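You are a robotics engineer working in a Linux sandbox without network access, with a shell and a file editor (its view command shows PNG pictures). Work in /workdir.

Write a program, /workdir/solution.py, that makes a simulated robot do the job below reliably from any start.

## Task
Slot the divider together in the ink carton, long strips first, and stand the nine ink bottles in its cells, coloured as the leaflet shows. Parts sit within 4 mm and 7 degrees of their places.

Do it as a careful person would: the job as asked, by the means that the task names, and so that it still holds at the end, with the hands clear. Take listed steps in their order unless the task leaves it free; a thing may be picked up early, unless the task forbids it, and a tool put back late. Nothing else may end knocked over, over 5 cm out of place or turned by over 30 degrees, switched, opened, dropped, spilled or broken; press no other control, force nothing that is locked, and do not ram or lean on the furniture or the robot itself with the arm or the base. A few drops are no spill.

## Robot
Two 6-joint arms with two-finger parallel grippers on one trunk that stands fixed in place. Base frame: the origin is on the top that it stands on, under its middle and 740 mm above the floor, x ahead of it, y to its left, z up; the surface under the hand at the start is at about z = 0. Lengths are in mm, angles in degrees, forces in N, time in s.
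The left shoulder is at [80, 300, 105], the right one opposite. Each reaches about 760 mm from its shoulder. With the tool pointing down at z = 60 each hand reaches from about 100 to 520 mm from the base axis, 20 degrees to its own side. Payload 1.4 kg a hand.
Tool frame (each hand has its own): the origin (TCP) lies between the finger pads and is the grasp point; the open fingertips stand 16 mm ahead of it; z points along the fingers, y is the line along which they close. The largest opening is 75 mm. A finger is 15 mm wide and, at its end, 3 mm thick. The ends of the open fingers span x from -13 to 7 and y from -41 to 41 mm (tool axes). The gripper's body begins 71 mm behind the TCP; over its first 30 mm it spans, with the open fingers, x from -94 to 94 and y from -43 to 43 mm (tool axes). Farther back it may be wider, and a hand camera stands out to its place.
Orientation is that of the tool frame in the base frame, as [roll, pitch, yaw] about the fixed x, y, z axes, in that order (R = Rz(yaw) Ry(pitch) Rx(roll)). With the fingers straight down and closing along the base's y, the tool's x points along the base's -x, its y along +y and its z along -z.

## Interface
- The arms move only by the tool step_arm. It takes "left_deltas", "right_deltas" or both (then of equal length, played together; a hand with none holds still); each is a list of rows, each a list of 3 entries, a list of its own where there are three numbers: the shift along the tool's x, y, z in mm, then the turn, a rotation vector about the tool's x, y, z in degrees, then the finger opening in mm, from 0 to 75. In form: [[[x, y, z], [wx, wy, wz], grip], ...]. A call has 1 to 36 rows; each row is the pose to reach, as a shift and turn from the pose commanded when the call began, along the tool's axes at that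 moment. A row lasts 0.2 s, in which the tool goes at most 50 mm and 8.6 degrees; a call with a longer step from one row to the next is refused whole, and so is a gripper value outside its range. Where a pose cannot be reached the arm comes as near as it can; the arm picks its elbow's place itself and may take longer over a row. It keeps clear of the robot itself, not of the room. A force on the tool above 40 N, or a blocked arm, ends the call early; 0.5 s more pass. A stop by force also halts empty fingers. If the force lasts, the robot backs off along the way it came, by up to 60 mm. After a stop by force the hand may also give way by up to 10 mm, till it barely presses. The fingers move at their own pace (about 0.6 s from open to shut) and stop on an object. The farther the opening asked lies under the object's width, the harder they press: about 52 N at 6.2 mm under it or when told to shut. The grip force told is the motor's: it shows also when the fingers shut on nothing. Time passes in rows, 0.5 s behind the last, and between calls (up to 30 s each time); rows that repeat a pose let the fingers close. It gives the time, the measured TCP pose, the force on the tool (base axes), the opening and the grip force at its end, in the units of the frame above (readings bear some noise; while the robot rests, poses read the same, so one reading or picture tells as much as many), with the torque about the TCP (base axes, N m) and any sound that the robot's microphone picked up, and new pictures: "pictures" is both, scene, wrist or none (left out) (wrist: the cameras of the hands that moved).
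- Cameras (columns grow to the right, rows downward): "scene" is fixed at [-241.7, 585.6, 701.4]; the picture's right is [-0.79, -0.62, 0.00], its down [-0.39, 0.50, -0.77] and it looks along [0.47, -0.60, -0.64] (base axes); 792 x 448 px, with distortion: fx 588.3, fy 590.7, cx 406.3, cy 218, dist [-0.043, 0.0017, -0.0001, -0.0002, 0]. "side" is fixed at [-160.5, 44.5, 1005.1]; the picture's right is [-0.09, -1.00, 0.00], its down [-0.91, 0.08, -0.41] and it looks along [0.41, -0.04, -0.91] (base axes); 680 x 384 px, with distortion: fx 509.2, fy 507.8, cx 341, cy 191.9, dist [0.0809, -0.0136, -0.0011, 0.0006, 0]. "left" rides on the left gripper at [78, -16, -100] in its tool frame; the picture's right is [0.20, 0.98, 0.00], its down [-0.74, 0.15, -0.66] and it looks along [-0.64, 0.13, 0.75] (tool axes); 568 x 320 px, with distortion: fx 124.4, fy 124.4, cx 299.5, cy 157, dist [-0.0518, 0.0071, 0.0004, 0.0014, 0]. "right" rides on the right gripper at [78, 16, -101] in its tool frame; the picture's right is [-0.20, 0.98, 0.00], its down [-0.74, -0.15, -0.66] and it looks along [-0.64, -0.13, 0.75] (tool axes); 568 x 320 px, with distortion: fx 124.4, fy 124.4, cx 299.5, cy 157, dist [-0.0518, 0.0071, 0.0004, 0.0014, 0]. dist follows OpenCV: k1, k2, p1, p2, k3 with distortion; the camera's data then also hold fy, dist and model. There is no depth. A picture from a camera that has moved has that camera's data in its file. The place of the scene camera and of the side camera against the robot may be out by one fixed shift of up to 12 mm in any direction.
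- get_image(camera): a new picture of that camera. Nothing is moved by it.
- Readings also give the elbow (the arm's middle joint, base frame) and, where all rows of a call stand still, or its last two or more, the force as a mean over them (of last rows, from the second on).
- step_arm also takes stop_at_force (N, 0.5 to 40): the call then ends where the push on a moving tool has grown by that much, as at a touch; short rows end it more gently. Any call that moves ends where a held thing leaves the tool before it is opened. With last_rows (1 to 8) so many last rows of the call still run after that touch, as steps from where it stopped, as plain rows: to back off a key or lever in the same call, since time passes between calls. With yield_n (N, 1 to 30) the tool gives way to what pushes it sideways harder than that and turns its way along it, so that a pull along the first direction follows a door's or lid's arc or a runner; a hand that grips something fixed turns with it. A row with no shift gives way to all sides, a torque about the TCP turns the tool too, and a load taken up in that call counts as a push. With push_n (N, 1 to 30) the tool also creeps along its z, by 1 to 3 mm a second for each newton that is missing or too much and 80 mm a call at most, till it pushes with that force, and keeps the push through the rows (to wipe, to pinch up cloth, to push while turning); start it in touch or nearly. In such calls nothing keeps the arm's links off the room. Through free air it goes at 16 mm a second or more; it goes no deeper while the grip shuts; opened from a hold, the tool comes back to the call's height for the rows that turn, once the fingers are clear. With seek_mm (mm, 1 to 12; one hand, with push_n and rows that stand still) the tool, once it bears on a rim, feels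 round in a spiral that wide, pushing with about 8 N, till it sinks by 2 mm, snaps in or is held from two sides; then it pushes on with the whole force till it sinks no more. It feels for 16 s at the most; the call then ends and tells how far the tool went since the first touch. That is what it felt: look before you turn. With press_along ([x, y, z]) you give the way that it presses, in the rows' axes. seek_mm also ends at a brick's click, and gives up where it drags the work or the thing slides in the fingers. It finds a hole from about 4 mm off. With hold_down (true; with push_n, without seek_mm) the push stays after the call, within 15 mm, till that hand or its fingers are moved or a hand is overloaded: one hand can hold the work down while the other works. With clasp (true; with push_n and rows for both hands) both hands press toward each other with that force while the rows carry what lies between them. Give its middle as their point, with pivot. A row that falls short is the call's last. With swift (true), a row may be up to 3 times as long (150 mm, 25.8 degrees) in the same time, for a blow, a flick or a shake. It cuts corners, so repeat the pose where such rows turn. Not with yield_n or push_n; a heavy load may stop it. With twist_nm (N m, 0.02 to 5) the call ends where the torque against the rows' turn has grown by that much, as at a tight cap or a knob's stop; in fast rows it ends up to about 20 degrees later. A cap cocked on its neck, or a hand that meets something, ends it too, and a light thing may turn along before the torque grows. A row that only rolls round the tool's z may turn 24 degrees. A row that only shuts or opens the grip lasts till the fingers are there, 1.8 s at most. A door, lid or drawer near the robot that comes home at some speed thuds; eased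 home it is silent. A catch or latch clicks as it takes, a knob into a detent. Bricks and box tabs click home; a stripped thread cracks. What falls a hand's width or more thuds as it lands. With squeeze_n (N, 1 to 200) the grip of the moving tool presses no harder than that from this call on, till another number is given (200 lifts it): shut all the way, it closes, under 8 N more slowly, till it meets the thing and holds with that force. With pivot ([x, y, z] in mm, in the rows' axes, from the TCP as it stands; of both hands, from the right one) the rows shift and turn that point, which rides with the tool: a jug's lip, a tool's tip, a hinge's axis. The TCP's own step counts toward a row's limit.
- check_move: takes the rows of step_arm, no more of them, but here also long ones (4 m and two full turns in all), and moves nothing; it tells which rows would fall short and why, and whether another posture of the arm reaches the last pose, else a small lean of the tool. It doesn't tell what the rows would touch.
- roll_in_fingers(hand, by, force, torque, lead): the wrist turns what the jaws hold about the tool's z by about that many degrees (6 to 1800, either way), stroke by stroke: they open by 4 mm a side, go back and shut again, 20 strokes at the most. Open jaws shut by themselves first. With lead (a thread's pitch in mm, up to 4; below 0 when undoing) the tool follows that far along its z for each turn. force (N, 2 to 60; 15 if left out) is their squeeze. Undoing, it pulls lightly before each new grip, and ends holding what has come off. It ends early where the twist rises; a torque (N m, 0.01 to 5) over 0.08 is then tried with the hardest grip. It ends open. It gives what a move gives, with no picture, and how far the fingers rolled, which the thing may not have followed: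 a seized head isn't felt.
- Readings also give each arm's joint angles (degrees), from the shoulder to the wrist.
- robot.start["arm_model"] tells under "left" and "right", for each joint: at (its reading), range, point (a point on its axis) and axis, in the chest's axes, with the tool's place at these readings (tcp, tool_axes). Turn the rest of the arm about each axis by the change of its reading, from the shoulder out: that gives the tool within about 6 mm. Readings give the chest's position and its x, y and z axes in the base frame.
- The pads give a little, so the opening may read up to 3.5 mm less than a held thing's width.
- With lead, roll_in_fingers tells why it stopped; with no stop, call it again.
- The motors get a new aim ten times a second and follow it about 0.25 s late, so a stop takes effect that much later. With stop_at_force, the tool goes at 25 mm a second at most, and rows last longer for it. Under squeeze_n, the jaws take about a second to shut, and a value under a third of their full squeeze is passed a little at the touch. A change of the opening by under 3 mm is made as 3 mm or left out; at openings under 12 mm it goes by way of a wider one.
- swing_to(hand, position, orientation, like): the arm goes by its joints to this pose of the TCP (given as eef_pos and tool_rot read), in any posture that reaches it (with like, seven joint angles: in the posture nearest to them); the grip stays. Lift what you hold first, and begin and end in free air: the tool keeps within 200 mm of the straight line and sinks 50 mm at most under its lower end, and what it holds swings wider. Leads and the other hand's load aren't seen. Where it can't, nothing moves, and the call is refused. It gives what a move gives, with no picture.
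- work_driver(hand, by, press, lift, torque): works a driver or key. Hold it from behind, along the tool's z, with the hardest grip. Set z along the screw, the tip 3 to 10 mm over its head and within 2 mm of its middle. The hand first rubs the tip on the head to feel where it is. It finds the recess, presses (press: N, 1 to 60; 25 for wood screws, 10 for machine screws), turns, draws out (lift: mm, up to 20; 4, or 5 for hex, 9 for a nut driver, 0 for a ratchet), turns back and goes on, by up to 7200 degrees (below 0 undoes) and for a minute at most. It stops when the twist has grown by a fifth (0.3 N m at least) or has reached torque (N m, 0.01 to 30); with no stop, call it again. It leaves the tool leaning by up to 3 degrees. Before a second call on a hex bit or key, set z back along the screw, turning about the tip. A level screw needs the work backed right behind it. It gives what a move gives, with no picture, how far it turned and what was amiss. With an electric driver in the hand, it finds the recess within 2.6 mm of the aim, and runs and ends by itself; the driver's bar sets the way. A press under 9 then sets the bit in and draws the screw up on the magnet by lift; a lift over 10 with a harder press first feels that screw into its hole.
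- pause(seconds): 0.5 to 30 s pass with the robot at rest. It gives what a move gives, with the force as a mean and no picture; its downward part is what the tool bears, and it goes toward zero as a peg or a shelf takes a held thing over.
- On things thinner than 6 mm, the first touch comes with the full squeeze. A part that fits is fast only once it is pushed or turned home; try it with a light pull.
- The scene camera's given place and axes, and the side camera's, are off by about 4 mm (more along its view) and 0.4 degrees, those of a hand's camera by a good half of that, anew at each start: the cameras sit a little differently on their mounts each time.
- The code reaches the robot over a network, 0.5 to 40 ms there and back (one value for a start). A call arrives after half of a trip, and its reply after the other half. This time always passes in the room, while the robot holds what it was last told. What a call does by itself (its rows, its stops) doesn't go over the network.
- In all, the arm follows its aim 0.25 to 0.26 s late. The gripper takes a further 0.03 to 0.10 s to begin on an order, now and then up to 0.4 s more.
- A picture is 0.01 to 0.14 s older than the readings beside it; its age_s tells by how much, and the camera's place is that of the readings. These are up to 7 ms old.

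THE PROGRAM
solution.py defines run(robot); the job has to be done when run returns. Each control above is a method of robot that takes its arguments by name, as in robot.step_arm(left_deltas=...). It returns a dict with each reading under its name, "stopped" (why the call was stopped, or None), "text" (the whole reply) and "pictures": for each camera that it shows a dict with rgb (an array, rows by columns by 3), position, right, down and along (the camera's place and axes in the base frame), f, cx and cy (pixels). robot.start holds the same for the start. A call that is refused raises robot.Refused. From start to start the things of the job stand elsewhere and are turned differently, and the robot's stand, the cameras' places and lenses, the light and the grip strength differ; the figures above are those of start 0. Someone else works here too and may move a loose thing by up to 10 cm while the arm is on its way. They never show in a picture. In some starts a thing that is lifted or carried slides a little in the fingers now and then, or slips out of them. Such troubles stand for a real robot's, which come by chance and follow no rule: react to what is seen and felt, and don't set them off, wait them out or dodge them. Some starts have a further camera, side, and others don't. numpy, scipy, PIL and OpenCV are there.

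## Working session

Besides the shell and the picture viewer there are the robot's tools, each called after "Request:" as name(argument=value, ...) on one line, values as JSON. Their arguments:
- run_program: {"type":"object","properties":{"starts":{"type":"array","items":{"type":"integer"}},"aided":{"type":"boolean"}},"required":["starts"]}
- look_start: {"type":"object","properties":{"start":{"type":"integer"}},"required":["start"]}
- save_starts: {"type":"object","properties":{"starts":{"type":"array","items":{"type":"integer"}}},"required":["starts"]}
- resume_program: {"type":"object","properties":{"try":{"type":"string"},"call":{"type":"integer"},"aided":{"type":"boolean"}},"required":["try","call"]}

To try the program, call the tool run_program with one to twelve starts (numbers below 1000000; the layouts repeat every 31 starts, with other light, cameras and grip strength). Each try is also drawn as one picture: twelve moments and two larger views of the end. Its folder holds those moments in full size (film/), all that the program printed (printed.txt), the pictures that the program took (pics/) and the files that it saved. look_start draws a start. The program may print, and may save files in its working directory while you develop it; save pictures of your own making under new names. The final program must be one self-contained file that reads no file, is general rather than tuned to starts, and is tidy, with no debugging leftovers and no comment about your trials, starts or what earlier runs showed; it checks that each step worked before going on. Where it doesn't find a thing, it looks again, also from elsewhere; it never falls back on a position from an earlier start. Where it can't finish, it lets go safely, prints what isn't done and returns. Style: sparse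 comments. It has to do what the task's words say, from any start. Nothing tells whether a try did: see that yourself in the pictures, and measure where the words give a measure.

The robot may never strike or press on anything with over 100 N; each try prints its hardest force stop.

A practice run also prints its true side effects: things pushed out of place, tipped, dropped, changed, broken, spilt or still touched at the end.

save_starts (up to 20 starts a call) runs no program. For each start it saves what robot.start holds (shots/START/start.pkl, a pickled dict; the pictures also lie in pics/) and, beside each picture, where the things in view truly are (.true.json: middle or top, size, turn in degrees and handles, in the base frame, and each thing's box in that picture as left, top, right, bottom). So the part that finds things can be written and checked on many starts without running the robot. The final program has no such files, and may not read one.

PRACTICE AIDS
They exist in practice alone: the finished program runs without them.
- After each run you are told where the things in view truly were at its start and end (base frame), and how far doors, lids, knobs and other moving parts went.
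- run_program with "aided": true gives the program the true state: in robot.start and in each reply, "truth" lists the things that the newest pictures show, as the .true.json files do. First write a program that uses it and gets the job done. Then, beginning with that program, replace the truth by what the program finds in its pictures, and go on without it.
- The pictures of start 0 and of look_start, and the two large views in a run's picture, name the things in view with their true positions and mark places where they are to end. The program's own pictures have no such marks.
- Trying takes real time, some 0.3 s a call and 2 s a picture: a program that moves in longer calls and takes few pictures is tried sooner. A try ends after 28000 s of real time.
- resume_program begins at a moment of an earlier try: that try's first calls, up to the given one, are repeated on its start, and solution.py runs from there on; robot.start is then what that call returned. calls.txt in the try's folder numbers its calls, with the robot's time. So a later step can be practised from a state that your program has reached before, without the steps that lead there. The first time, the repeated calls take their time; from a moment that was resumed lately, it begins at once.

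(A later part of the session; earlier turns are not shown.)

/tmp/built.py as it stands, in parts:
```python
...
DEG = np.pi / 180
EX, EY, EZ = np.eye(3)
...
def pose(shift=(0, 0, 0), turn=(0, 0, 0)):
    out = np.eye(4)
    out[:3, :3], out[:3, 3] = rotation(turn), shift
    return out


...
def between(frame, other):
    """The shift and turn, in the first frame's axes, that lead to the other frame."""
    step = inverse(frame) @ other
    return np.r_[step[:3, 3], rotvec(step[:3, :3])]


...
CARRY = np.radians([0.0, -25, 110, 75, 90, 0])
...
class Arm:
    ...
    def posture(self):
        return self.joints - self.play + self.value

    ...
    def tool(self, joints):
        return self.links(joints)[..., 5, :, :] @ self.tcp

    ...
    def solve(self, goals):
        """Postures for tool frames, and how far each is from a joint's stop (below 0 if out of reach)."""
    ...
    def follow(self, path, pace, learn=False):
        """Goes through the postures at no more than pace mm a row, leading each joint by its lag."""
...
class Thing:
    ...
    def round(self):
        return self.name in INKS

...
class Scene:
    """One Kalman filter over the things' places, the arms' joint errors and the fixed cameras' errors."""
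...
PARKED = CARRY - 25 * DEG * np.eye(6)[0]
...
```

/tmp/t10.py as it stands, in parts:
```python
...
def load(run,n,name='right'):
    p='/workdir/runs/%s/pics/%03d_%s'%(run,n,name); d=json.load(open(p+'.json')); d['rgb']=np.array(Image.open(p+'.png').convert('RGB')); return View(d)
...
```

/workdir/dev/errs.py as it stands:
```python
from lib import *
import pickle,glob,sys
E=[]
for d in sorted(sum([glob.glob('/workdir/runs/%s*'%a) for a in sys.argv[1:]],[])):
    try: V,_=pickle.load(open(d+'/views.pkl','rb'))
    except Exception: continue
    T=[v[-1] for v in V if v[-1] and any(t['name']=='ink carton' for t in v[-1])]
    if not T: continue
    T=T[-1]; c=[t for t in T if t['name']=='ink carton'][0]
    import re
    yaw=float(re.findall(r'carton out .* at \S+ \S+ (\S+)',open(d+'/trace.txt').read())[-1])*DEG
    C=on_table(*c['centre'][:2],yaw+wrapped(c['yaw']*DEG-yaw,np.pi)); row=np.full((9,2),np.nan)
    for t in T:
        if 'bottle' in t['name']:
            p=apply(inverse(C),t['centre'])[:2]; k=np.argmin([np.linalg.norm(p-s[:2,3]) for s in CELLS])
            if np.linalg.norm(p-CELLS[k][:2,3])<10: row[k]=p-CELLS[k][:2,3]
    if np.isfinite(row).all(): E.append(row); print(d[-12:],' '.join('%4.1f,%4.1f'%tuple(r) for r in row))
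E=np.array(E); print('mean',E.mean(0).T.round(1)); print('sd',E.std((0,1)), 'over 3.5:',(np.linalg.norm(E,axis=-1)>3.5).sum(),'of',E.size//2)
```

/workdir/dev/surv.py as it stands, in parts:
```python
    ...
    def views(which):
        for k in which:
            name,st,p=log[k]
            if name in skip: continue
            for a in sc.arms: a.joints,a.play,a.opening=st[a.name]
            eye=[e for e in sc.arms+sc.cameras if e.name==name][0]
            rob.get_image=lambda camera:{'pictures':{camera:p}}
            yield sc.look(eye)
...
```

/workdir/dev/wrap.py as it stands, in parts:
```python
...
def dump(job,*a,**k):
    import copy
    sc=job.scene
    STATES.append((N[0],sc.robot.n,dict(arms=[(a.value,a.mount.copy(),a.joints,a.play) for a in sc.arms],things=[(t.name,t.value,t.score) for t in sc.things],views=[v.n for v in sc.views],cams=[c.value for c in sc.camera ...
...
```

```bash
cd /workdir/runs; for s in 224 227; do echo == $s; grep -nE "PLAN|NOTE|DROP|SURVEY|TRUE|STOPPED" 026_start$s/trace.txt | cut -c1-200; done; cd ../dev; python errs.py 026
```

```text
== 224
9:  99 SURVEY [ 246.22 -290.17   23.03] [275.22 -63.76 -64.09] [ 515.84 -288.64] [('bgrgygrgb', 1.6)] r2(376,-453)0.90 g2(392,-318)0.88 g2(308,-457)0.92 g2(484,-402)0.87 b2(277,-534)0.90 y2(527,-569)0
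10: 102 PLAN long call 18 right cost 1.4 tilt 0 x -4 pick 180 place 0 way [-1. -0. -0.] angle 6 Thing [275.2 -63.8  -1.1]
57: 161 PLAN long call 51 right cost 1.7 tilt 0 x 20 pick 180 place 0 way [1. 0. 0.] angle 6 Thing [275.6 -61.4  -1.1]
103: 211 PLAN short call 81 right cost 3.4 tilt 0 x -4 pick 180 place -90 way [ 0.  1. -0.] angle 7 Thing [276.1 -60.4  -1.1]
150: 257 PLAN short call 112 right cost 3.1 tilt 20 x -2 pick 180 place -90 way [-0. -1.  0.] angle 7 Thing [277.3 -60.1  -1.1]
194: 332 PLAN blue call 143 right cost 0.6 tilt 22 x -2 pick 15 place 75 ASIDE [130.  20.   0.] Thing [ 448.9 -232.5    0. ]
223: 383 PLAN blue call 171 left cost 3.0 tilt 50 x -5 pick -75 place -105 way [0. 1. 0.] angle 9 Thing [131.1  17.9  -0. ]
262: 425 NOTE second edge caught
283: 442 NOTE second edge caught
301: 455 NOTE first edge caught
303: 456 NOTE the blue bottle has caught on an edge
327: 476 NOTE second edge caught
347: 492 NOTE second edge caught
404: 674 NOTE the blue bottle is not in its seat
405: 705 PLAN blue call 286 left cost 0.9 tilt 40 x -4 pick -75 place -75 ASIDE [130.  10.   0.] Fallen [ 169.4 -189.7   -0.    47.4    1.6]
443: 965 SURVEY [ 222.05 -236.31    0.45] [276.37 -60.9  -64.17] [ 515.84 -288.64] [('bgrgygrgb', 1.6)] r2(379,-451)0.90 g2(393,-315)0.90 g2(311,-455)0.92 g2(486,-398)0.90 b2(281,-532)0.92 y2(531,-565
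444: 965 TRUE fallen
445: 977 PLAN blue call 332 left cost 2.3 tilt 32 x -3 pick -75 place -75 way [0. 1. 0.] angle 9 Thing [128.4   9.   -0. ]
500:1077 PLAN green call 372 right cost 1.9 tilt 12 x -1 pick 0 place 15 way [-0. -1. -0.] angle 20 Thing [ 393.4 -315.4    0. ]
565:1152 PLAN red call 416 right cost 1.4 tilt 22 x -2 pick -30 place 30 way [-0. -1. -0.] angle 20 Thing [ 378.8 -450.8    0. ]
610:1211 PLAN green call 447 right cost 5.4 tilt 6 x 0 pick -30 place -0 way [-0. -1. -0.] angle 14 Thing [ 311.6 -455.1    0. ]
668:1272 PLAN yellow call 487 right cost 4.8 tilt 32 x -3 pick -30 place 75 way [-0. -1. -0.] angle 14 Thing [ 531.4 -565.    -0. ]
737:1344 PLAN green call 535 right cost 1.7 tilt 22 x -2 pick -15 place 15 way [-0. -1. -0.] angle 14 Thing [ 486.1 -397.9    0. ]
784:1421 PLAN red call 568 right cost 0.6 tilt 22 x -2 pick -60 place 15 ASIDE [ 400. -190.    0.] Thing [ 318.2 -674.6   -0. ]
821:1495 SURVEY [ 220.94 -229.32   -3.1 ] [276.56 -60.48 -64.1 ] [ 515.84 -288.64] [('bgrgygrgb', 1.6)] b2(282,-532)0.93 r2(400,-192)0.91 g2(97,-455)0.90 r1(531,-402)0.67
822:1503 PLAN red call 612 left cost 10.1 tilt 50 x -5 pick -60 place -75 way [0. 1. 0.] angle 20 Thing [ 399.5 -191.8   -0. ]
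861:1552 NOTE the left arm is held back
862:1555 NOTE the left arm is held back
883:1586 NOTE the left arm is held back
884:1589 NOTE the left arm is held back
== 227
17: 155 SURVEY [ 336.76 -257.33  -86.52] [389.48 -19.92 -96.6 ] [ 574.4 -273.6] [('bgrgygrgb', 1.9)] r2(512,-399)0.88 r2(346,-475)0.92 g2(129,-496)0.91 g2(248,-107)0.86 g2(459,-524)0.87 g2(502,-261)0.
18: 160 PLAN long call 36 right cost 1.8 tilt 10 x -3 pick 180 place 180 way [-1.  0.  0.] angle 6 Thing [389.5 -19.9  -1.7]
76: 217 PLAN long call 74 right cost 2.0 tilt 10 x -3 pick 180 place 180 way [ 1. -0. -0.] angle 6 Thing [391.1 -18.2  -1.7]
124: 259 PLAN short call 106 right cost 2.1 tilt 30 x -1 pick 180 place 90 way [0. 1. 0.] angle 7 Thing [391.9 -17.1  -1.7]
174: 300 PLAN short call 139 right cost 2.6 tilt 20 x -2 pick 180 place 90 way [-0. -1. -0.] angle 7 Thing [392.6 -16.5  -1.7]
223: 349 PLAN blue call 173 right cost 3.0 tilt 22 x -2 pick -30 place 105 way [0. 1. 0.] angle 9 Thing [ 214.3 -293.7   -0. ]
269: 397 PLAN green call 204 right cost 1.6 tilt 22 x -2 pick -0 place 90 way [0. 1. 0.] angle 9 Thing [ 506.2 -261.2    0. ]
284: 413    call 218 STOPPED stopped in row 6 (right hand): the held thing left the tool; the commanded pose is now the measured one
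286: 413 NOTE stopped in row 6 (right hand): the held thing left the tool; the commanded pose is now the measured one
299: 540 SURVEY [ 335.14 -261.67  -88.33] [389.27 -14.49 -95.92] [ 574.4 -273.6] [('bgrgygrgb', 1.9)] r2(516,-392)0.88 r2(350,-470)0.91 g2(137,-494)0.90 g2(248,-103)0.87 g2(464,-518)0.86 b2(227,-491)0
300: 540 TRUE fallen g(405.0 -225.0 19.0)t92
316: 741 NOTE the green bottle is not in its seat
317: 769 PLAN green call 250 right cost 1.4 tilt 22 x -2 pick 45 place 90 way [0. 1. 0.] angle 9 Thing [ 247.8 -102.3    0. ]
328: 814 DROP in 5.2 s
332: 821    call 265 STOPPED FORCED: the held thing left the tool
333: 821 NOTE FORCED: the held thing left the tool
347:1057 SURVEY [ 333.57 -262.21  -87.73] [388.48 -13.58 -95.89] [ 574.4 -273.6] [('bgrgygrgb', 1.9)] r2(516,-391)0.87 r2(350,-469)0.90 g2(137,-494)0.89 g2(464,-516)0.86 b2(227,-491)0.91 y2(385,-544)0
348:1057 TRUE fallen g(405.0 -225.0 19.0)t92 g(265.0 -297.0 61.0)t52
364:1203 NOTE the green bottle is not in its seat
365:1224 PLAN green call 297 right cost 1.0 tilt 55 x -6 pick 30 place 60 ASIDE [210.   0.   0.] Fallen [ 289.3 -279.5   -1.5   61.1    0.7]
391:1297 PLAN green call 324 right cost 1.7 tilt 22 x -2 pick -30 place 90 way [0. 1. 0.] angle 9 Thing [ 463.9 -516.3    0.1]
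443:1362 PLAN red call 362 right cost 1.4 tilt 22 x -2 pick -30 place 90 way [0. 1. 0.] angle 9 Thing [ 349.8 -468.8   -0. ]
486:1414 PLAN green call 390 right cost 1.0 tilt 22 x -2 pick 60 place 105 way [-0. -1. -0.] angle 14 Thing [212.4   0.   -0. ]
541:1500 PLAN yellow call 427 right cost 1.3 tilt 22 x -2 pick -30 place 90 way [-0. -1. -0.] angle 14 Thing [ 385.3 -543.9   -0.1]
593:1569 PLAN green call 465 right cost 1.8 tilt 22 x -2 pick -90 place 90 way [-0. -1. -0.] angle 14 Thing [ 137.7 -493.6   -0. ]
607:1586    call 478 STOPPED stopped in row 7 (right hand): the held thing left the tool; the commanded pose is now the measured one
608:1586 NOTE stopped in row 7 (right hand): the held thing left the tool; the commanded pose is now the measured one
622:1658 SURVEY [ 333.76 -263.64  -86.6 ] [388.49 -13.61 -95.94] [ 574.4 -273.6] [('bgrgygrgb', 1.9)] r2(516,-391)0.87 b2(228,-491)0.92 g2(424,-199,LYING 92)0.00 g2(157,-415,LYING 29)0.84
623:1658 TRUE fallen g(126.0 -428.0 19.0)t92 g(405.0 -225.0 19.0)t92
636:1706 NOTE the green bottle is not in its seat
638:1763 PLAN green call 509 right cost 2.0 tilt -90 x 8 pick 180 place 180 ASIDE [ 370.  -440.     2.7   20.     0. ] Fallen [ 156.6 -415.     0.5   19.5    0. ]
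648:1788 NOTE the right arm is held back
651:1851 PLAN green call 523 right cost 2.2 tilt 90 x -8 pick 0 place 0 ASIDE [ 370. -440.    4.   20.    0.] Fallen [ 153.5 -419.5    0.5   18.4    0. ]
656:1872 NOTE the right arm is held back
658:1873 NOTE the right arm is held back
659:1932 PLAN green call 530 right cost 2.2 tilt -90 x 8 pick 180 place 180 ASIDE [ 370.  -440.     2.7   20.     0. ] Fallen [ 155.5 -419.2    0.5   18.3    0. ]
665:1954 NOTE the right arm is held back
026_start214  2.4,-0.7  1.4, 0.1  2.4,-0.0  2.0, 0.2 -0.0, 1.0 -4.0,-0.3 -1.4, 1.1 -3.5, 2.9 -0.3,-0.2
026_start219 -2.0,-2.1 -1.6, 1.2  0.3,-1.6  0.9, 0.6  0.9,-1.1 -0.7, 2.4 -0.4, 0.6  0.8, 0.8 -1.1, 1.3
026_start225 -0.4,-1.7 -1.5, 1.0  0.6,-0.1 -0.1, 1.2 -0.1, 1.0 -1.1, 2.7 -0.6, 0.1 -0.6, 1.9  0.4, 1.7
026_start226  0.6,-0.1  0.6,-1.0 -0.3, 0.2 -1.1,-1.1 -0.9, 2.0  0.1, 1.1 -0.6, 0.8  0.4, 2.0 -0.6, 1.1
mean [[ 0.1 -0.3  0.7  0.4 -0.  -1.4 -0.8 -0.7 -0.4]
 [-1.2  0.3 -0.4  0.2  0.7  1.5  0.7  1.9  1. ]]
sd [1.33 1.21] over 3.5: 2 of 36
```

```bash
cd /workdir/dev; sed -n '634,637p;746,749p' ../runs/026_start222/trace.txt | cut -c1-200; cat see.py; python - <<'E'
from lib import *
import pickle
V,F=pickle.load(open('../runs/026_start222/views.pkl','rb'))
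print(len(V),[(v[0],v[1]) for v in V[-12:]])
E
```

```text
1495 PLAN green call 489 right cost 3.9 tilt 50 x -5 pick -30 place 75 way [-0. -1. -0.] angle 14 Thing [ 616.6 -574.1    0. ]
1499       go#490 rows 16 err 0.7 -3.7 8.1 | -0.3 0.0 -1.2 -0.1 0.1 0.6 F -0.5 0.5 2.2
1502 NOTE the green is no longer there
1505       go#492 rows 17 err -2.4 3.0 -0.9 | 0.1 -0.7 0.6 0.2 -0.6 -0.2 F 1.3 -2.4 3.6
1667 PLAN green call 577 right cost 3.3 tilt 50 x -5 pick -15 place 90 way [-0. -1. -0.] angle 9 Thing [ 616.8 -572.3    0. ]
1670       go#578 rows 19 err -2.0 -4.1 0.8 | -0.4 0.1 -0.4 0.3 0.0 -0.6 F -10.2 7.6 -3.6
1671 NOTE the green is no longer there
1674       go#580 rows 17 err -1.3 0.3 -0.6 | -0.1 -0.7 0.6 -0.3 -0.0 0.0 F 0.1 -2.7 2.1
# see.py run ncols scale crop pic[h]...   (h: only the held model; r: raw)
from lib import *
import pickle,sys,glob
def load_run(run):
    d=sorted(glob.glob('/workdir/runs/'+run+'*'))[0]
    V,FT=pickle.load(open(d+'/views.pkl','rb')); views={}; fits=[]
    for n,name,rgb,focal,centre,dist,frame,truth in V:
        v=View(dict(rgb=rgb,f=focal[0],fy=focal[1],cx=centre[0]+.5,cy=centre[1]+.5,dist=dist,right=frame[:3,0],down=frame[:3,1],along=frame[:3,2],position=frame[:3,3])); v.truth=truth; v.name=name; views[n]=v
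    for n,tag,(cls,hue,lines,solids),fr,front,extra in FT:
        if cls=='BottleModel': m=BOTTLES[hue]
        else: m=Model(); m.lines=lines; m.solids=[Solid(*s) for s in solids]
        fits.append((n,tag,m,fr,[Solid(*s) for s in front],extra))
    return views,fits
if __name__=='__main__':
    views,fits=load_run(sys.argv[1]); ims=[]; crop=tuple(map(int,sys.argv[4].split(',')))
    for a in sys.argv[5:]:
        n=int(a.rstrip('hrt')); v=views[n]; items=[]
        for k,tag,m,fr,front,e in fits:
            if k==n and a[-1]!='r' and (tag=='held')==(a[-1]=='h'): v.in_front=front; items.append((m,fr))
        ims.append(overlay(v,items,crop,float(sys.argv[3]),a))
    sheet(ims,int(sys.argv[2]))
225 [(214, 'right'), (215, 'right'), (216, 'right'), (217, 'scene'), (218, 'side'), (219, 'left'), (220, 'right'), (221, 'left'), (222, 'left'), (223, 'right'), (224, 'right'), (225, 'right')]
```

```bash
cd /workdir/dev; python see.py 026_start222 1 2 0,0,568,320 216r 225r
```

```text
(no output)
```

View /tmp/m.png

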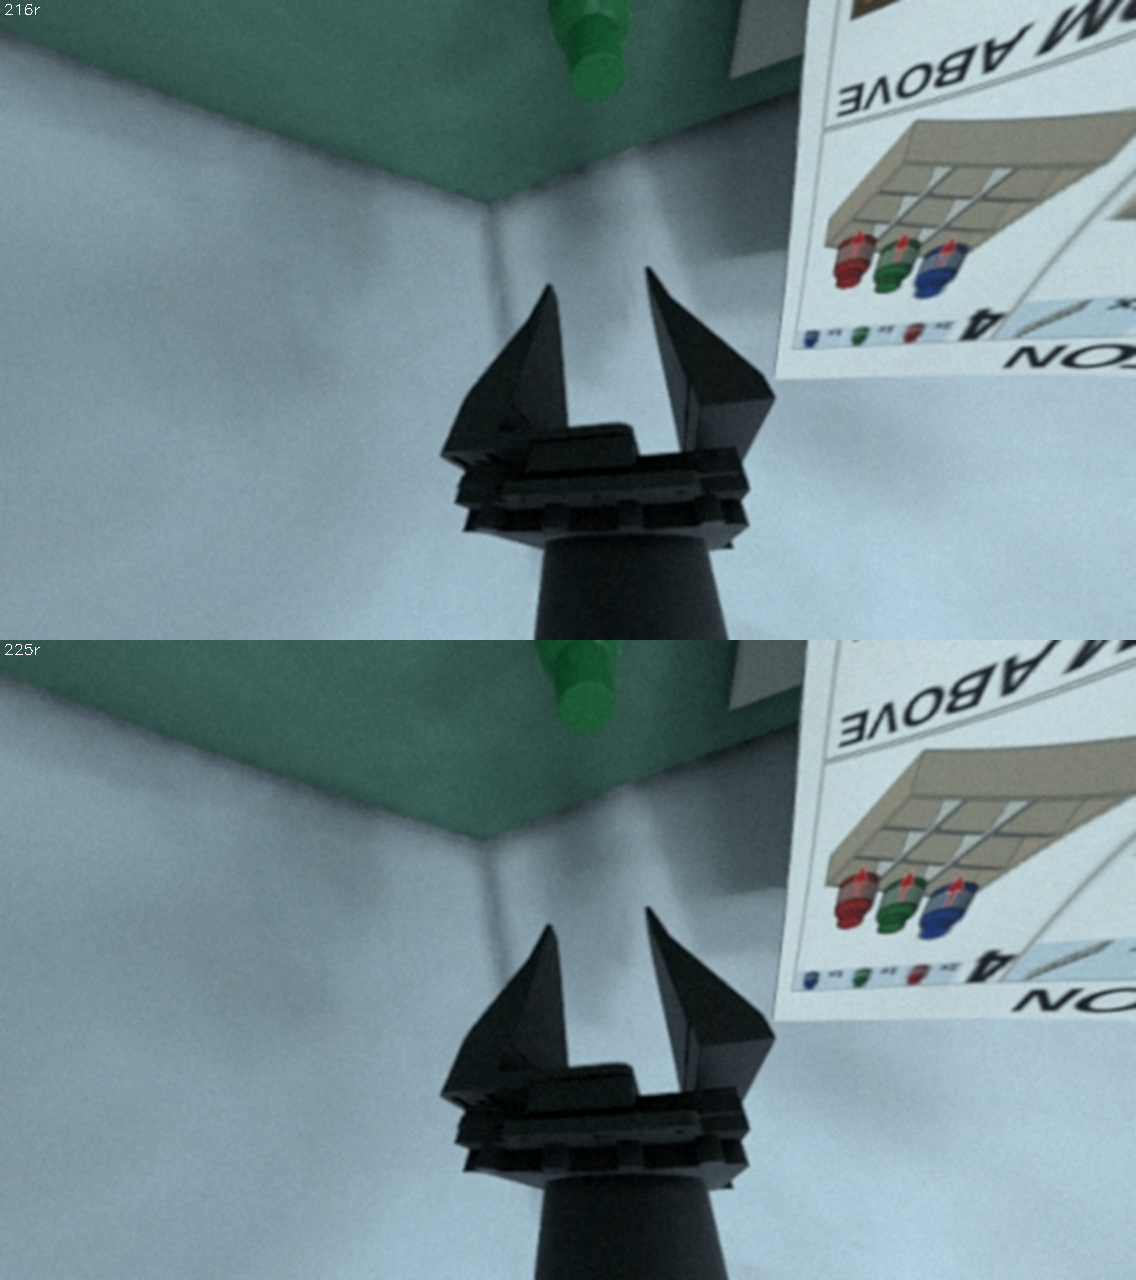

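```bash
cd /workdir/runs; sed -n '638,666p' 026_start227/trace.txt | cut -c1-200; echo; sed -n '822,885p' 026_start224/trace.txt | cut -c1-170; grep -nE "^ *(51[5-9]|52[0-9]) " 026_start227/calls.txt | cut -c1-250
```

```text
1763 PLAN green call 509 right cost 2.0 tilt -90 x 8 pick 180 place 180 ASIDE [ 370.  -440.     2.7   20.     0. ] Fallen [ 156.6 -415.     0.5   19.5    0. ]
1779       go#511 rows 29 err -0.4 -0.7 -1.0 | 0.1 -0.4 0.5 -0.3 0.0 -0.1 F 3.3 -1.1 3.0
1783       go#513 rows 26 err -0.5 -5.7 1.4 | -0.4 -0.0 -0.1 -0.9 0.4 1.4 F 2.8 -1.1 2.4
1783   pic 178 green out 6.6 sup 0.81 n 51 surp 11 at 159.8 -418.0 29.2 19.1 0.5 | rel -94.5 0.7 -6.5 2.7 -2.4 167.1
1784       fallen? pic 178 green 161.1 -419.1 32.4 20.0 0.0 0.87
1786       go#515 rows 7 err -0.9 -0.5 11.3 | 0.1 -0.3 -2.5 3.2 0.5 0.5 F -1.2 -1.1 2.3
1786   pic 179 green out 3.0 sup 0.72 n 44 surp 4 at 153.5 -419.5 29.3 18.4 0.7 | rel -31.9 0.9 2.0 -0.6 1.6 -179.6
1787       go#517 rows 2 err -0.8 0.1 10.3 | -0.1 -0.3 -2.2 3.0 0.2 0.4 F 1.2 0.8 2.8
1787       go#518 rows 2 err -0.8 -0.2 10.1 | -0.4 0.1 -2.3 2.9 -0.0 -0.1 F 0.0 -2.1 1.9
1788       go#519 rows 2 err 0.5 0.6 9.8 | 0.3 0.1 -2.3 2.9 0.0 0.0 F -1.2 -2.2 2.3
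1788 NOTE the right arm is held back
1789       go#521 rows 2 err 0.4 -2.2 12.8 | -0.1 0.3 -3.1 2.9 -0.0 -0.0 F 0.5 0.5 -4.0
1790       go#522 rows 5 err 0.4 -2.0 12.7 | 0.1 1.4 -3.5 2.5 0.2 0.3 F 2.7 0.8 -4.3
1851 PLAN green call 523 right cost 2.2 tilt 90 x -8 pick 0 place 0 ASIDE [ 370. -440.    4.   20.    0.] Fallen [ 153.5 -419.5    0.5   18.4    0. ]
1867       go#525 rows 39 err 2.7 0.7 -0.2 | 0.8 -0.1 0.1 -0.4 0.0 0.2 F 2.7 2.0 2.5
1868   pic 180 green out 2.6 sup 0.96 n 45 surp 6 at 155.0 -419.3 30.8 18.4 0.4 | rel -92.5 -0.2 5.4 -0.4 0.5 -12.5
1869       fallen? pic 180 green 153.3 -419.5 30.8 20.0 0.0 0.91
1870       fallen? pic 180 green 153.1 -419.7 30.8 20.0 0.0 0.92
1872 NOTE the right arm is held back
1873       go#528 rows 5 err -2.0 2.6 27.1 | 0.5 -1.8 -5.3 5.8 0.2 0.1 F -1.8 -1.4 -3.5
1873 NOTE the right arm is held back
1932 PLAN green call 530 right cost 2.2 tilt -90 x 8 pick 180 place 180 ASIDE [ 370.  -440.     2.7   20.     0. ] Fallen [ 155.5 -419.2    0.5   18.3    0. ]
1949       go#532 rows 39 err 1.4 -0.7 0.1 | 0.3 -0.2 0.2 -0.1 0.0 2.0 F 3.0 -1.3 3.3
1950   pic 181 green out 2.3 sup 0.94 n 59 surp 2 at 156.7 -419.0 31.5 18.1 0.2 | rel -92.4 0.1 -0.8 2.2 -2.6 167.9
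1951       fallen? pic 181 green 157.4 -418.7 31.6 20.0 0.0 0.88
1953       go#534 rows 7 err -0.4 0.1 15.1 | 0.1 -0.8 -3.1 4.0 0.3 0.3 F -1.2 -0.6 3.1
1953   pic 182 green out 1.4 sup 0.77 n 46 surp 1 at 152.9 -420.1 31.1 18.0 0.3 | rel -35.1 0.2 1.2 -0.5 0.1 -179.8
1954 NOTE the right arm is held back
1955       go#537 rows 7 err 0.2 -0.7 18.2 | 0.0 0.7 -4.5 4.4 0.0 0.0 F -0.8 0.1 -4.0

1503 PLAN red call 612 left cost 10.1 tilt 50 x -5 pick -60 place -75 way [0. 1. 0.] angle 20 Thing [ 399.5 -191.8   -0. ]
1510       go#613 rows 1 err -1.5 -1.3 0.0 | -0.4 -0.5 0.3 -0.2 0.2 -0.2 F 1.7 -3.3 2.6
1514       go#615 rows 26 err -1.2 -4.9 4.6 | 0.3 0.3 -1.0 -0.3 -0.3 -0.0 F -7.1 10.3 -3.2
1514   pic 197 red out 3.9 sup 1.00 n 26 surp 3 at 399.0 -190.8 -0.3 | rel -3.9 -9.2 92.2 -0.4 -0.4 -60.9
1516       go#617 rows 7 err -0.2 4.7 -6.2 | -0.2 -0.3 1.5 -0.5 0.1 0.1 F 1.3 -1.5 3.2
1517   pic 198 red out 2.5 sup 0.84 n 49 surp 9 at 399.5 -192.1 -0.4 | rel -0.5 6.9 14.8 0.3 0.6 -59.3
1518       go#619 rows 2 err 0.1 0.2 0.1 | -0.0 -0.0 0.1 -0.1 -0.1 0.0 F -0.6 1.0 0.5
1518     steer 0.4 0.2 0.3 -1.1 -0.5 -0.8 -0.0
1518       go#620 rows 5 err 0.5 3.3 1.2 | -0.2 -0.7 1.0 -0.5 0.1 -0.0 F 1.2 1.7 2.6
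1519   pic 199 red out 1.3 sup 0.81 n 47 surp 4 at 399.9 -192.8 -0.7 | rel 1.2 4.8 1.3 0.1 -0.2 -59.4
1520       go#622 rows 1 err -0.7 2.4 -4.0 | 0.0 0.1 0.4 0.2 0.3 -0.0 F 1.7 -1.3 3.0
1520       go#623 rows 1 err 0.8 -2.1 3.0 | 0.0 0.0 -0.3 -0.3 -0.2 -0.0 F -3.5 6.4 -1.0
1520       go#624 rows 1 err -0.7 0.7 -0.6 | 0.0 0.0 -0.1 0.4 0.0 0.2 F -4.0 5.2 -2.4
1521       go#625 rows 1 err -0.4 0.5 -0.4 | 0.0 0.0 -0.0 0.2 0.0 0.0 F -1.2 1.5 -0.5
1521       go#626 rows 1 err 0.7 -0.9 1.6 | 0.0 0.0 -0.2 -0.2 -0.0 0.0 F 2.0 -3.3 2.1
1522       go#627 rows 1 err -0.1 0.2 -0.4 | 0.0 0.0 0.0 0.0 0.0 0.0 F 1.7 -3.6 1.5
1522     steer 0.6 -0.9 0.1 0.1 -0.4 -0.8 -0.0
1524     grip (0.0,) 26.7
1524   pic 200 held 0.98 3.0 0.2 0.9 0.0 -2.4 -0.0 w 26.7 SLID
1526       go#631 rows 6 err -3.0 4.3 -9.8 | -0.0 0.5 0.4 1.0 0.0 -0.1 F 0.3 -0.3 -5.4
1528       go#632 rows 8 err -0.7 2.4 -4.5 | -0.0 0.2 0.0 0.7 0.1 0.0 F -7.3 12.6 -6.3
1533       go#633 rows 21 err 0.4 3.1 -6.5 | -0.1 0.4 0.0 1.0 -0.1 0.1 F -0.5 11.4 -3.8
1533   pic 201 held 1.00 0.4 -0.0 -0.0 0.1 -0.2 -0.0 w 26.5 
1533   pic 201 carton out 5.1 sup 1.00 n 62 surp 12 at 221.0 -229.4 -2.8 | rel -54.7 -41.2 84.6 -2.2 -2.7 -75.0 | true-est -0.6 -0.0 0.9 tilt 1
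1536       go#635 rows 8 err 0.8 2.3 -4.7 | -0.2 0.2 0.0 0.8 -0.2 0.1 F 1.6 -9.0 -0.5
1537   pic 202 held 0.93 0.1 -0.1 -0.0 0.0 -0.1 0.0 w 26.2 
1537   pic 202 carton out 0.4 sup 0.96 n 59 surp 2 at 221.0 -229.4 -2.5 | rel -53.1 -47.1 52.6 -17.0 -12.5 -74.5 | true-est -0.4 0.0 0.2 tilt 18
1538       go#637 rows 1 err -0.3 0.6 -1.0 | 0.0 0.0 0.0 0.2 -0.1 -0.1 F 0.5 -3.5 -0.6
1538     steer 1.0 -1.2 0.2 -1.7 -0.5 0.1 -0.1
1539       go#638 rows 5 err -0.5 -0.2 -0.9 | 0.1 0.1 0.2 -0.4 0.2 0.0 F 0.8 0.0 3.6
1539     steer 0.8 -0.0 -0.3 -0.9 0.1 -0.1 0.1
1540   pic 203 held 0.94 0.2 -0.1 0.1 -0.0 -0.2 -0.0 w 26.2 
1540   pic 203 carton out 1.8 sup 0.96 n 61 surp 4 at 220.0 -229.1 -2.4 | rel -51.9 -51.6 47.9 -17.6 -13.9 -74.1 | true-est 0.1 0.8 0.2 tilt 19
1540     depths 5.3 -5.0
1540     steer 0.6 1.1 0.8 -0.5 0.2 -0.5 -0.0
1550       go#641 rows 31 err -0.0 -2.7 5.2 | 0.1 -0.2 -0.2 -0.6 0.3 -0.1 F -2.2 10.5 -3.2
1550   pic 204 held 1.00 0.6 0.1 -0.0 0.0 -0.4 0.0 w 25.9 
1550   pic 204 carton out 0.3 sup 0.93 n 57 surp 1 at 220.2 -229.4 -2.7 | rel -51.9 -44.7 37.7 -0.7 -1.4 -74.8 | true-est -0.1 1.0 0.8 tilt 1
1550     depths 8.8 11.9
1552 NOTE the left arm is held back
1555 NOTE the left arm is held back
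1564       go#648 rows 29 err 2.1 0.0 -13.1 | -0.2 1.9 -1.3 1.5 -0.0 0.2 F -2.1 11.6 -5.4
1564   pic 205 held 1.00 -0.3 0.1 -0.1 0.0 0.4 0.0 w 25.9 
1564   pic 205 carton out 2.0 sup 1.00 n 62 surp 2 at 221.2 -229.7 -2.7 | rel -53.3 -43.9 82.4 -1.6 -2.2 -89.7 | true-est -0.9 0.3 1.2 tilt 1
1568       go#650 rows 7 err -3.3 1.2 -6.7 | 0.3 0.5 -0.3 1.3 0.2 0.2 F 1.4 -8.2 -0.5
1568   pic 206 held 0.93 0.3 -0.1 -0.1 -0.0 -0.3 -0.0 w 25.9 
1568   pic 206 carton out 1.2 sup 0.97 n 50 surp 1 at 220.2 -230.0 -2.8 | rel -56.3 -48.0 51.3 -15.8 -14.7 -89.0 | true-est -0.4 0.8 -1.5 tilt 17
1569       go#652 rows 2 err 0.1 0.6 -5.0 | -0.0 0.4 0.2 -0.0 0.1 0.1 F 1.9 -7.7 -1.0
1570       go#653 rows 1 err 0.8 -0.1 -0.4 | 0.0 0.1 0.0 -0.0 0.2 -0.2 F 1.3 -6.1 -1.6
1570     steer 0.8 -0.7 1.1 0.4 0.5 0.0 0.3
1572       go#654 rows 6 err -1.6 1.9 -4.3 | 0.1 0.1 0.3 0.4 -0.0 0.4 F -1.8 0.5 2.6
1573       go#655 rows 1 err 0.1 0.1 -0.1 | -0.0 0.0 0.0 0.0 0.0 0.2 F -1.1 -0.2 1.9
1573     steer 0.6 0.8 -0.3 -0.7 0.0 -0.3 -0.0
1573   pic 207 held 0.95 -0.4 0.0 -0.1 -0.0 0.3 0.0 w 25.9 
1574   pic 207 carton out 0.8 sup 0.97 n 59 surp 1 at 219.8 -229.8 -2.7 | rel -52.6 -51.3 47.5 -16.1 -16.1 -89.1 | true-est -0.4 0.7 -0.5 tilt 18
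1574     depths 5.5 -4.5
1574     steer 0.5 0.5 0.4 -0.7 0.0 0.0 -0.1
1584       go#658 rows 31 err 0.2 -3.2 -0.1 | 0.0 0.5 -0.6 -0.3 -0.1 -0.3 F -2.6 10.2 -4.2
1584   pic 208 held 0.86 -1.4 -0.1 0.4 0.0 1.0 0.0 w 25.9 
1584   pic 208 carton out 1.0 sup 1.00 n 58 surp 1 at 219.1 -229.8 -3.0 | rel -51.3 -42.3 32.6 0.7 0.4 -89.9 | true-est 0.0 0.1 -0.1 tilt 2
1584     depths 13.1 17.6
1586 NOTE the left arm is held back
1589 NOTE the left arm is held back
1597       go#665 rows 14 err -2.5 6.0 -6.5 | 0.4 0.1 0.3 1.6 0.3 0.0 F 2.0 -3.1 3.3
515:515 1085.5 s step_arm
516:516 1085.5 s get_image
517:517 1086.5 s step_arm
518:518 1087.5 s step_arm
519:519 1088.4 s step_arm
520:520 1089.3 s step_arm
521:521 1090.3 s step_arm
522:522 1091.8 s step_arm
523:523 1092.5 s swing_to
524:524 1127.5 s step_arm
525:525 1131.4 s step_arm
526:526 1131.4 s get_image
527:527 1135.4 s step_arm
528:528 1137.0 s step_arm
529:529 1137.9 s step_arm
```

```bash
cd /workdir/dev; python - <<'E'
from lib import *
import pickle
np.set_printoptions(precision=1,suppress=True,linewidth=200)
for run,n in (('026_start227',16),('026_start224',12)):
    M=pickle.load(open('../runs/%s/moves.pkl'%run,'rb'))
    for m in M[-n:]:
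        name,p0,p1,way,moved,rows,learn,aim,joints,post,lag,F,pace=m
        print(name,'aim',np.degrees(aim),'got',np.degrees(joints),rows)
E
python - <<'E'
import pickle,numpy as np
d=pickle.load(open('/workdir/shots/0/start.pkl','rb'))
for k in ('range','point','axis'): print(k,np.round(d['arm_model']['right'][k],1).tolist())
E
cat > /workdir/solution.py <<'E'
import numpy as np
def run(robot):
    s=robot.start
    print({k:v for k,v in s.items() if 'joint' in k or 'eef' in k or 'rot' in k})
    for hand in ('right','left'):
        r=robot.check_move(**{hand+'_deltas':[[[0,0,z],[0,0,0],62] for z in (5,10,20,30,40)]})
        print(hand,{k:v for k,v in r.items() if k!='pictures'})
    r=robot.step_arm(right_deltas=[[[0,0,z],[0,0,0],62] for z in (5,10,15,20)],pictures='both')
    print(r['text'])
E
```

```text
right aim [-29.1 -25.  110.9  81.8  89.7  -3.4] got [-28.5 -24.6 110.1  81.2  90.6  -2.6] 8
left aim [69.8 44.6 45.7 31.6 96.   7.9] got [69.4 43.9 45.9 32.9 95.5  7.2] 29
left aim [69.6 46.5 39.7 38.5 95.8  7.6] got [69.2 45.1 40.9 36.5 95.4  7.2] 2
left aim [-22.8 -26.4 110.8  72.8  87.   -0.2] got [-22.1 -25.8 110.2  71.8  87.8   0.7] 29
right aim [-77.6 -39.4 133.8  79.6  87.7  76. ] got [-77.6 -39.1 133.   79.8  88.5  76.2] 26
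right aim [-73.3 -24.3 143.2  67.6  90.6  79.6] got [-73.4 -25.1 139.9  71.7  90.   78.9] 7
right aim [-75.2 -23.7 143.5  67.   88.7  75.9] got [-74.9 -24.8 140.1  71.3  89.5  76.9] 2
right aim [-74.  -24.  143.9  66.6  89.1  76.4] got [-74.6 -24.7 140.1  71.2  89.5  76.8] 2
right aim [-73.8 -24.2 144.1  66.4  89.4  76.6] got [-74.  -24.6 140.1  71.2  89.6  76.9] 2
right aim [-74.6 -25.2 138.   73.4  89.6  76.8] got [-74.6 -24.9 134.8  76.8  89.6  76.8] 2
right aim [-76.2 -38.7 133.2  79.5  86.8  75.5] got [-75.8 -37.3 129.6  82.4  87.8  76.7] 5
right aim [-33.6 -35.7 133.   78.   97.2 -64.4] got [-33.  -35.3 132.2  78.4  96.4 -63.3] 39
right aim [-41.  -26.5 131.9  79.2  89.9 -70.9] got [-39.4 -27.8 127.6  84.   91.2 -69.6] 5
right aim [-76.5 -38.2 133.9  78.3  87.6  75.6] got [-75.9 -38.  133.2  79.1  88.4  76.7] 39
right aim [-73.3 -23.2 143.1  67.1  90.8  77.5] got [-73.5 -24.7 139.2  71.9  90.3  76.9] 7
right aim [-74.2 -25.2 131.9  80.4  90.4  75.8] got [-73.9 -24.6 128.   84.3  90.1  76.4] 7
left aim [ 76.1  21.9 105.1 -18.3  72.6  -9.2] got [ 76.5  22.1 104.1 -15.9  73.1  -8. ] 1
left aim [ 79.2  35.2  71.2  24.9  79.1 -12.8] got [ 79.1  35.2  71.   24.3  78.4 -12.1] 31
left aim [ 79.8 -31.8 128.8  30.5  92.5   1.4] got [ 79.9 -30.8 128.   33.4  92.1   0.7] 14
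left aim [ 78.8 -28.8 143.8  14.1  90.7   1. ] got [ 79.  -28.9 143.1  16.5  91.1   1.1] 8
left aim [ 78.9 -28.3 144.8  13.1  90.8   1. ] got [ 79.  -28.7 144.5  14.6  91.2   1.2] 2
left aim [ 79.  -27.9 145.8  11.8  90.9   0.1] got [ 79.1 -28.  145.   13.9  91.2   0.7] 1
left aim [ 79.1 -28.2 146.8  10.4  90.9   1.8] got [ 79.2 -28.  146.   12.5  91.2   1.1] 1
left aim [ 79.1 -27.1 147.8   9.   91.    1.4] got [ 79.2 -27.6 147.    9.8  91.2   1.2] 2
left aim [ 79.1 -26.7 148.8   7.6  91.    1.3] got [ 79.3 -27.2 147.3   8.5  91.3   1.2] 5
left aim [ 79.3 -30.1 141.8  14.7  91.1   1.1] got [ 79.2 -29.3 142.8  13.6  91.2   1. ] 5
left aim [ 79.8 -29.9 125.6  33.2  92.2  -0.3] got [ 79.5 -30.2 126.6  32.1  91.8  -0. ] 7
left aim [-23.2 -25.7 108.4  74.4  89.3  -1.8] got [-22.8 -26.1 109.5  73.3  89.9  -1.6] 20
range [[-148.0, 173.0], [-88.0, 118.0], [0.0, 0.0], [2.0, 175.0], [-88.0, 88.0], [2.0, 178.0], [-118.0, 118.0]]
point [[60.0, -300.0, -40.9], [80.0, -299.8, 0.0], [80.0, -299.8, 0.0], [194.4, -298.8, 238.0], [445.8, -296.6, 257.8], [484.3, -296.3, 183.3], [444.3, -296.2, 148.6]]
axis [[0.0, 0.0, 1.0], [-0.0, 1.0, 0.0], [0.0, 0.0, 0.0], [-0.0, 1.0, 0.0], [-0.0, 1.0, 0.0], [-1.0, -0.0, 0.0], [-0.0, 0.0, -1.0]]
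```

Request:
resume_program(try="026_start227", call=516)

```text
start 227: the program ran to its end; ended at 1086 s after 3 calls; force stops 0; side effects: none; picture: runs/027_start227/film.png
truly, at the start (base frame, mm): ink carton middle [316.0, -272.0, 25.0], turned -89.0 degrees; long divider strip middle [313.0, -28.0, 33.0], turned -99.0 degrees; short divider strip middle [400.0, -42.0, 33.0], turned -99.0 degrees; long divider strip middle [357.0, -35.0, 33.0], turned -99.0 degrees; short divider strip middle [443.0, -49.0, 33.0], turned -99.0 degrees; red ink bottle middle [484.0, -421.0, 40.0], turned -85.0 degrees; green ink bottle middle [102.0, -503.0, 40.0], turned 11.0 degrees; blue ink bottle middle [189.0, -304.0, 40.0], turned -111.0 degrees; green ink bottle middle [482.0, -284.0, 40.0], turned 114.0 degrees; yellow ink bottle middle [346.0, -567.0, 40.0], turned -37.0 degrees; green ink bottle middle [232.0, -119.0, 40.0], turned -179.0 degrees; blue ink bottle middle [191.0, -504.0, 40.0], turned -145.0 degrees; green ink bottle middle [427.0, -543.0, 40.0], turned 148.0 degrees; red ink bottle middle [315.0, -489.0, 40.0], turned -8.0 degrees; blue plug middle [404.0, 252.0, 7.0], turned -90.0 degrees; blue plug middle [404.0, 338.0, 7.0], turned -90.0 degrees
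truly, at the end (base frame, mm): ink carton middle [311.0, -284.0, 25.0], turned -90.0 degrees; long divider strip middle [286.0, -285.0, 25.0], turned -90.0 degrees; short divider strip middle [310.0, -258.0, 25.0], turned -180.0 degrees; long divider strip middle [334.0, -284.0, 25.0], turned -91.0 degrees; short divider strip middle [310.0, -311.0, 25.0], turned -179.0 degrees; red ink bottle middle [484.0, -421.0, 40.0], turned -85.0 degrees; green ink bottle middle [126.0, -428.0, 19.0], turned 114.0 degrees; blue ink bottle middle [357.0, -231.0, 43.0], turned -63.0 degrees; green ink bottle middle [405.0, -225.0, 19.0], turned -176.0 degrees; yellow ink bottle middle [311.0, -284.0, 43.0], turned 1.0 degrees; green ink bottle middle [312.0, -231.0, 43.0], turned -132.0 degrees; blue ink bottle middle [195.0, -504.0, 40.0], turned -147.0 degrees; green ink bottle middle [356.0, -282.0, 43.0], turned 176.0 degrees; red ink bottle middle [358.0, -337.0, 43.0], turned 27.0 degrees; blue lead middle [291.0, 295.0, 3.0]; blue plug middle [404.0, 338.0, 7.0], turned -90.0 degrees
{'left_eef_pos': [246.9, 368.9, 188.8], 'left_tool_rot': [-177.5, 23.8, -157.0], 'left_joint angles': [-22.2, -25.9, 0.0, 110.3, 71.8, 87.8, 0.7], 'right_eef_pos': [135.4, -402.8, 58.2], 'right_tool_rot': [-173.7, -1.2, 27.6], 'right_joint angles': [-73.4, -25.1, 0.0, 139.9, 71.7, 90.0, 78.9]}
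right {'stopped': None, 'text': "right hand would fall short: row 1, 2, 3, 4, 5 (row 1: the arm would meet the robot's body; short by 5.0 mm and 0.0 degrees; no clear posture reaches the last pose from here; it does with the tool turned by [9.0, 28.0, 3.0] degrees about the base axes)", 'right hand would fall short': "row 1, 2, 3, 4, 5 (row 1: the arm would meet the robot's body; short by 5.0 mm and 0.0 degrees; no clear posture reaches the last pose from here; it does with the tool turned by [9.0, 28.0, 3.0] degrees about the base axes)"}
left {'stopped': None, 'text': 'every row is in reach', 'every row is in reach': ''}
time_s: 1086.2
left_eef_pos: [246.8, 368.9, 188.8]
left_tool_rot: [-177.5, 23.8, -157.0]
left_wrist_force: [3.0, -1.2, 2.8]
left_moment: [0.06, -0.04, 0.04]
left_grip_width: 74.9
left_grasp_force: 0.1
left_joint angles: [-22.2, -25.9, 0.0, 110.3, 71.8, 87.8, 0.7]
left_elbow: [-28.1, 264.0, 342.0]
right_eef_pos: [135.6, -403.6, 58.0]
right_tool_rot: [-173.8, -1.1, 27.6]
right_wrist_force: [-3.1, -1.5, 2.4]
right_moment: [0.09, -0.06, 0.06]
right_grip_width: 61.9
right_grasp_force: 0.0
right_joint angles: [-73.4, -25.1, 0.0, 139.9, 71.6, 90.1, 79.0]
right_elbow: [33.9, -212.1, 344.1]
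right hand out of reach, approached as far as the arm can: row 1 (row 1: the arm would meet the robot's body; short by 5.0 mm and 0.0 degrees)
right joints allow a turn about the tool's z of: [10.0, 0.0]
chest position: [0.2, 0.1, 105.0]
chest axes: [[1.0, 0.0, 0.0], [0.0, 1.0, 0.0], [0.0, 0.0, 1.0]]
```

```bash
cd /workdir/dev; cat > probe.py <<'E'
from lib import *
import pickle,re,time
def run(robot):
    sc=Scene(robot); rng=np.random.default_rng(int(np.asarray(robot.start['pictures']['scene']['rgb'],int).sum())); out=[]; t0=time.time()
    for arm in sc.arms: arm.follow([np.r_[arm.posture[0],CARRY[1:]],PARKED],35.0)
    for n in range(700):
        if time.time()-t0>600: break
        arm=sc.arms[n%2]; other=sc.arms[1-n%2]; mode=rng.choice(3,p=[0.55,0.35,0.1])
        while True:
            centre=[arm.points[0,:2],other.points[0,:2],np.array([0,0.])][mode]
            a=rng.uniform(-110,110)*DEG; r=rng.uniform(60,170)
            p=np.r_[centre+r*np.array([np.cos(a),np.sin(a)]),rng.uniform(15,150)]
            o=p[:2]-arm.points[0,:2]; h=np.arctan2(o[1],o[0])
            g=pose(p,(h+rng.normal()*25*DEG)*EZ)@pose(turn=(np.pi-rng.uniform(-25,60)*DEG)*EY)@pose(turn=rng.uniform(-100,100)*DEG*EZ)@pose(turn=rng.normal()*8*DEG*EX)
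            q,room=arm.solve(g)
            if room>2*DEG: break
        mid=np.r_[q[0]*(0.6 if mode else 1),CARRY[1:5],q[5]]
        path=np.vstack([np.linspace(arm.aim,mid,5)[1:],mid+(q-mid)*np.r_[0.15,0.3,0.4,np.linspace(0.45,1,29)][:,None]])
        steps=[between(arm.tool(arm.aim),f) for f in arm.tool(path)]
        try: r=robot.check_move(**{arm.name+'_deltas':[[s[:3].tolist(),np.degrees(s[3:]).tolist(),50.0] for s in steps]})
        except robot.Refused as e: print(e); continue
        out.append((arm.name,mode,path,other.joints,r['text']))
    pickle.dump((dict(robot.start['arm_model']),out),open('probe.pkl','wb')); print(len(out),time.time()-t0)
E
printf "import sys\nsys.path.insert(0,'/workdir/dev')\nfrom probe import run\n" > ../solution.py
```

```text
(no output)
```

Request:
run_program(starts=[0,7])

```text
start 0: the program ran to its end; ended at 18 s after 702 calls; force stops 0; side effects: none; picture: runs/028_start0/film.png
truly, at the start (base frame, mm): ink carton middle [249.0, 81.0, 25.0], turned -94.0 degrees; long divider strip middle [205.0, 268.0, 33.0], turned -73.0 degrees; short divider strip middle [289.0, 294.0, 33.0], turned -73.0 degrees; long divider strip middle [247.0, 281.0, 33.0], turned -73.0 degrees; short divider strip middle [331.0, 307.0, 33.0], turned -73.0 degrees; red ink bottle middle [155.0, -352.0, 40.0], turned 166.0 degrees; green ink bottle middle [111.0, 61.0, 40.0], turned -39.0 degrees; blue ink bottle middle [270.0, -154.0, 40.0], turned 172.0 degrees; green ink bottle middle [354.0, -168.0, 40.0], turned -59.0 degrees; yellow ink bottle middle [379.0, 2.0, 40.0], turned 78.0 degrees; green ink bottle middle [72.0, -153.0, 40.0], turned -4.0 degrees; blue ink bottle middle [328.0, -330.0, 40.0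], turned 88.0 degrees; green ink bottle middle [303.0, -246.0, 40.0], turned -103.0 degrees; red ink bottle middle [187.0, -150.0, 40.0], turned -90.0 degrees; strip stand middle [268.0, 288.0, 11.0], turned -73.0 degrees; red plug middle [303.0, 402.0, 7.0], turned -90.0 degrees
truly, at the end (base frame, mm): ink carton middle [249.0, 81.0, 25.0], turned -94.0 degrees; long divider strip middle [205.0, 268.0, 33.0], turned -73.0 degrees; short divider strip middle [289.0, 294.0, 33.0], turned -73.0 degrees; long divider strip middle [247.0, 281.0, 33.0], turned -73.0 degrees; short divider strip middle [331.0, 307.0, 33.0], turned -73.0 degrees; red ink bottle middle [155.0, -352.0, 40.0], turned 166.0 degrees; green ink bottle middle [111.0, 61.0, 40.0], turned -39.0 degrees; blue ink bottle middle [270.0, -154.0, 40.0], turned 172.0 degrees; green ink bottle middle [354.0, -168.0, 40.0], turned -59.0 degrees; yellow ink bottle middle [379.0, 2.0, 40.0], turned 78.0 degrees; green ink bottle middle [72.0, -153.0, 40.0], turned -4.0 degrees; blue ink bottle middle [328.0, -330.0, 40.0], turned 88.0 degrees; green ink bottle middle [303.0, -246.0, 40.0], turned -103.0 degrees; red ink bottle middle [187.0, -150.0, 40.0], turned -90.0 degrees; red plug middle [303.0, 402.0, 7.0], turned -90.0 degrees; red lead middle [191.0, 445.0, 3.0]
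700 82.99083280563354

start 7: the program ran to its end; ended at 24 s after 702 calls; force stops 0; side effects: none; picture: runs/028_start7/film.png
truly, at the start (base frame, mm): ink carton middle [229.0, -291.0, 25.0], turned 22.0 degrees; long divider strip middle [204.0, -93.0, 33.0], turned -66.0 degrees; short divider strip middle [285.0, -57.0, 33.0], turned -66.0 degrees; long divider strip middle [244.0, -75.0, 33.0], turned -66.0 degrees; short divider strip middle [325.0, -39.0, 33.0], turned -66.0 degrees; red ink bottle middle [353.0, -457.0, 40.0], turned 37.0 degrees; green ink bottle middle [287.0, -460.0, 40.0], turned -177.0 degrees; blue ink bottle middle [255.0, -536.0, 40.0], turned -68.0 degrees; green ink bottle middle [462.0, -408.0, 40.0], turned 71.0 degrees; yellow ink bottle middle [502.0, -577.0, 40.0], turned 42.0 degrees; green ink bottle middle [73.0, -450.0, 40.0], turned -157.0 degrees; blue ink bottle middle [431.0, -240.0, 40.0], turned 135.0 degrees; green ink bottle middle [373.0, -323.0, 40.0], turned -112.0 degrees; red ink bottle middle [286.0, -679.0, 40.0], turned -130.0 degrees; blue plug middle [354.0, 288.0, 7.0], turned -90.0 degrees; blue plug middle [354.0, 202.0, 7.0], turned -90.0 degrees
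truly, at the end (base frame, mm): ink carton middle [229.0, -291.0, 25.0], turned 22.0 degrees; long divider strip middle [204.0, -93.0, 33.0], turned -66.0 degrees; short divider strip middle [285.0, -57.0, 33.0], turned -66.0 degrees; long divider strip middle [244.0, -75.0, 33.0], turned -66.0 degrees; short divider strip middle [325.0, -39.0, 33.0], turned -66.0 degrees; red ink bottle middle [353.0, -457.0, 40.0], turned 37.0 degrees; green ink bottle middle [287.0, -460.0, 40.0], turned -177.0 degrees; blue ink bottle middle [255.0, -536.0, 40.0], turned -68.0 degrees; green ink bottle middle [462.0, -408.0, 40.0], turned 71.0 degrees; yellow ink bottle middle [502.0, -577.0, 40.0], turned 42.0 degrees; green ink bottle middle [73.0, -450.0, 40.0], turned -157.0 degrees; blue ink bottle middle [431.0, -240.0, 40.0], turned 135.0 degrees; green ink bottle middle [373.0, -323.0, 40.0], turned -112.0 degrees; red ink bottle middle [286.0, -679.0, 40.0], turned -130.0 degrees; blue lead middle [241.0, 245.0, 3.0]; blue plug middle [354.0, 288.0, 7.0], turned -90.0 degrees
700 85.26832818984985
```

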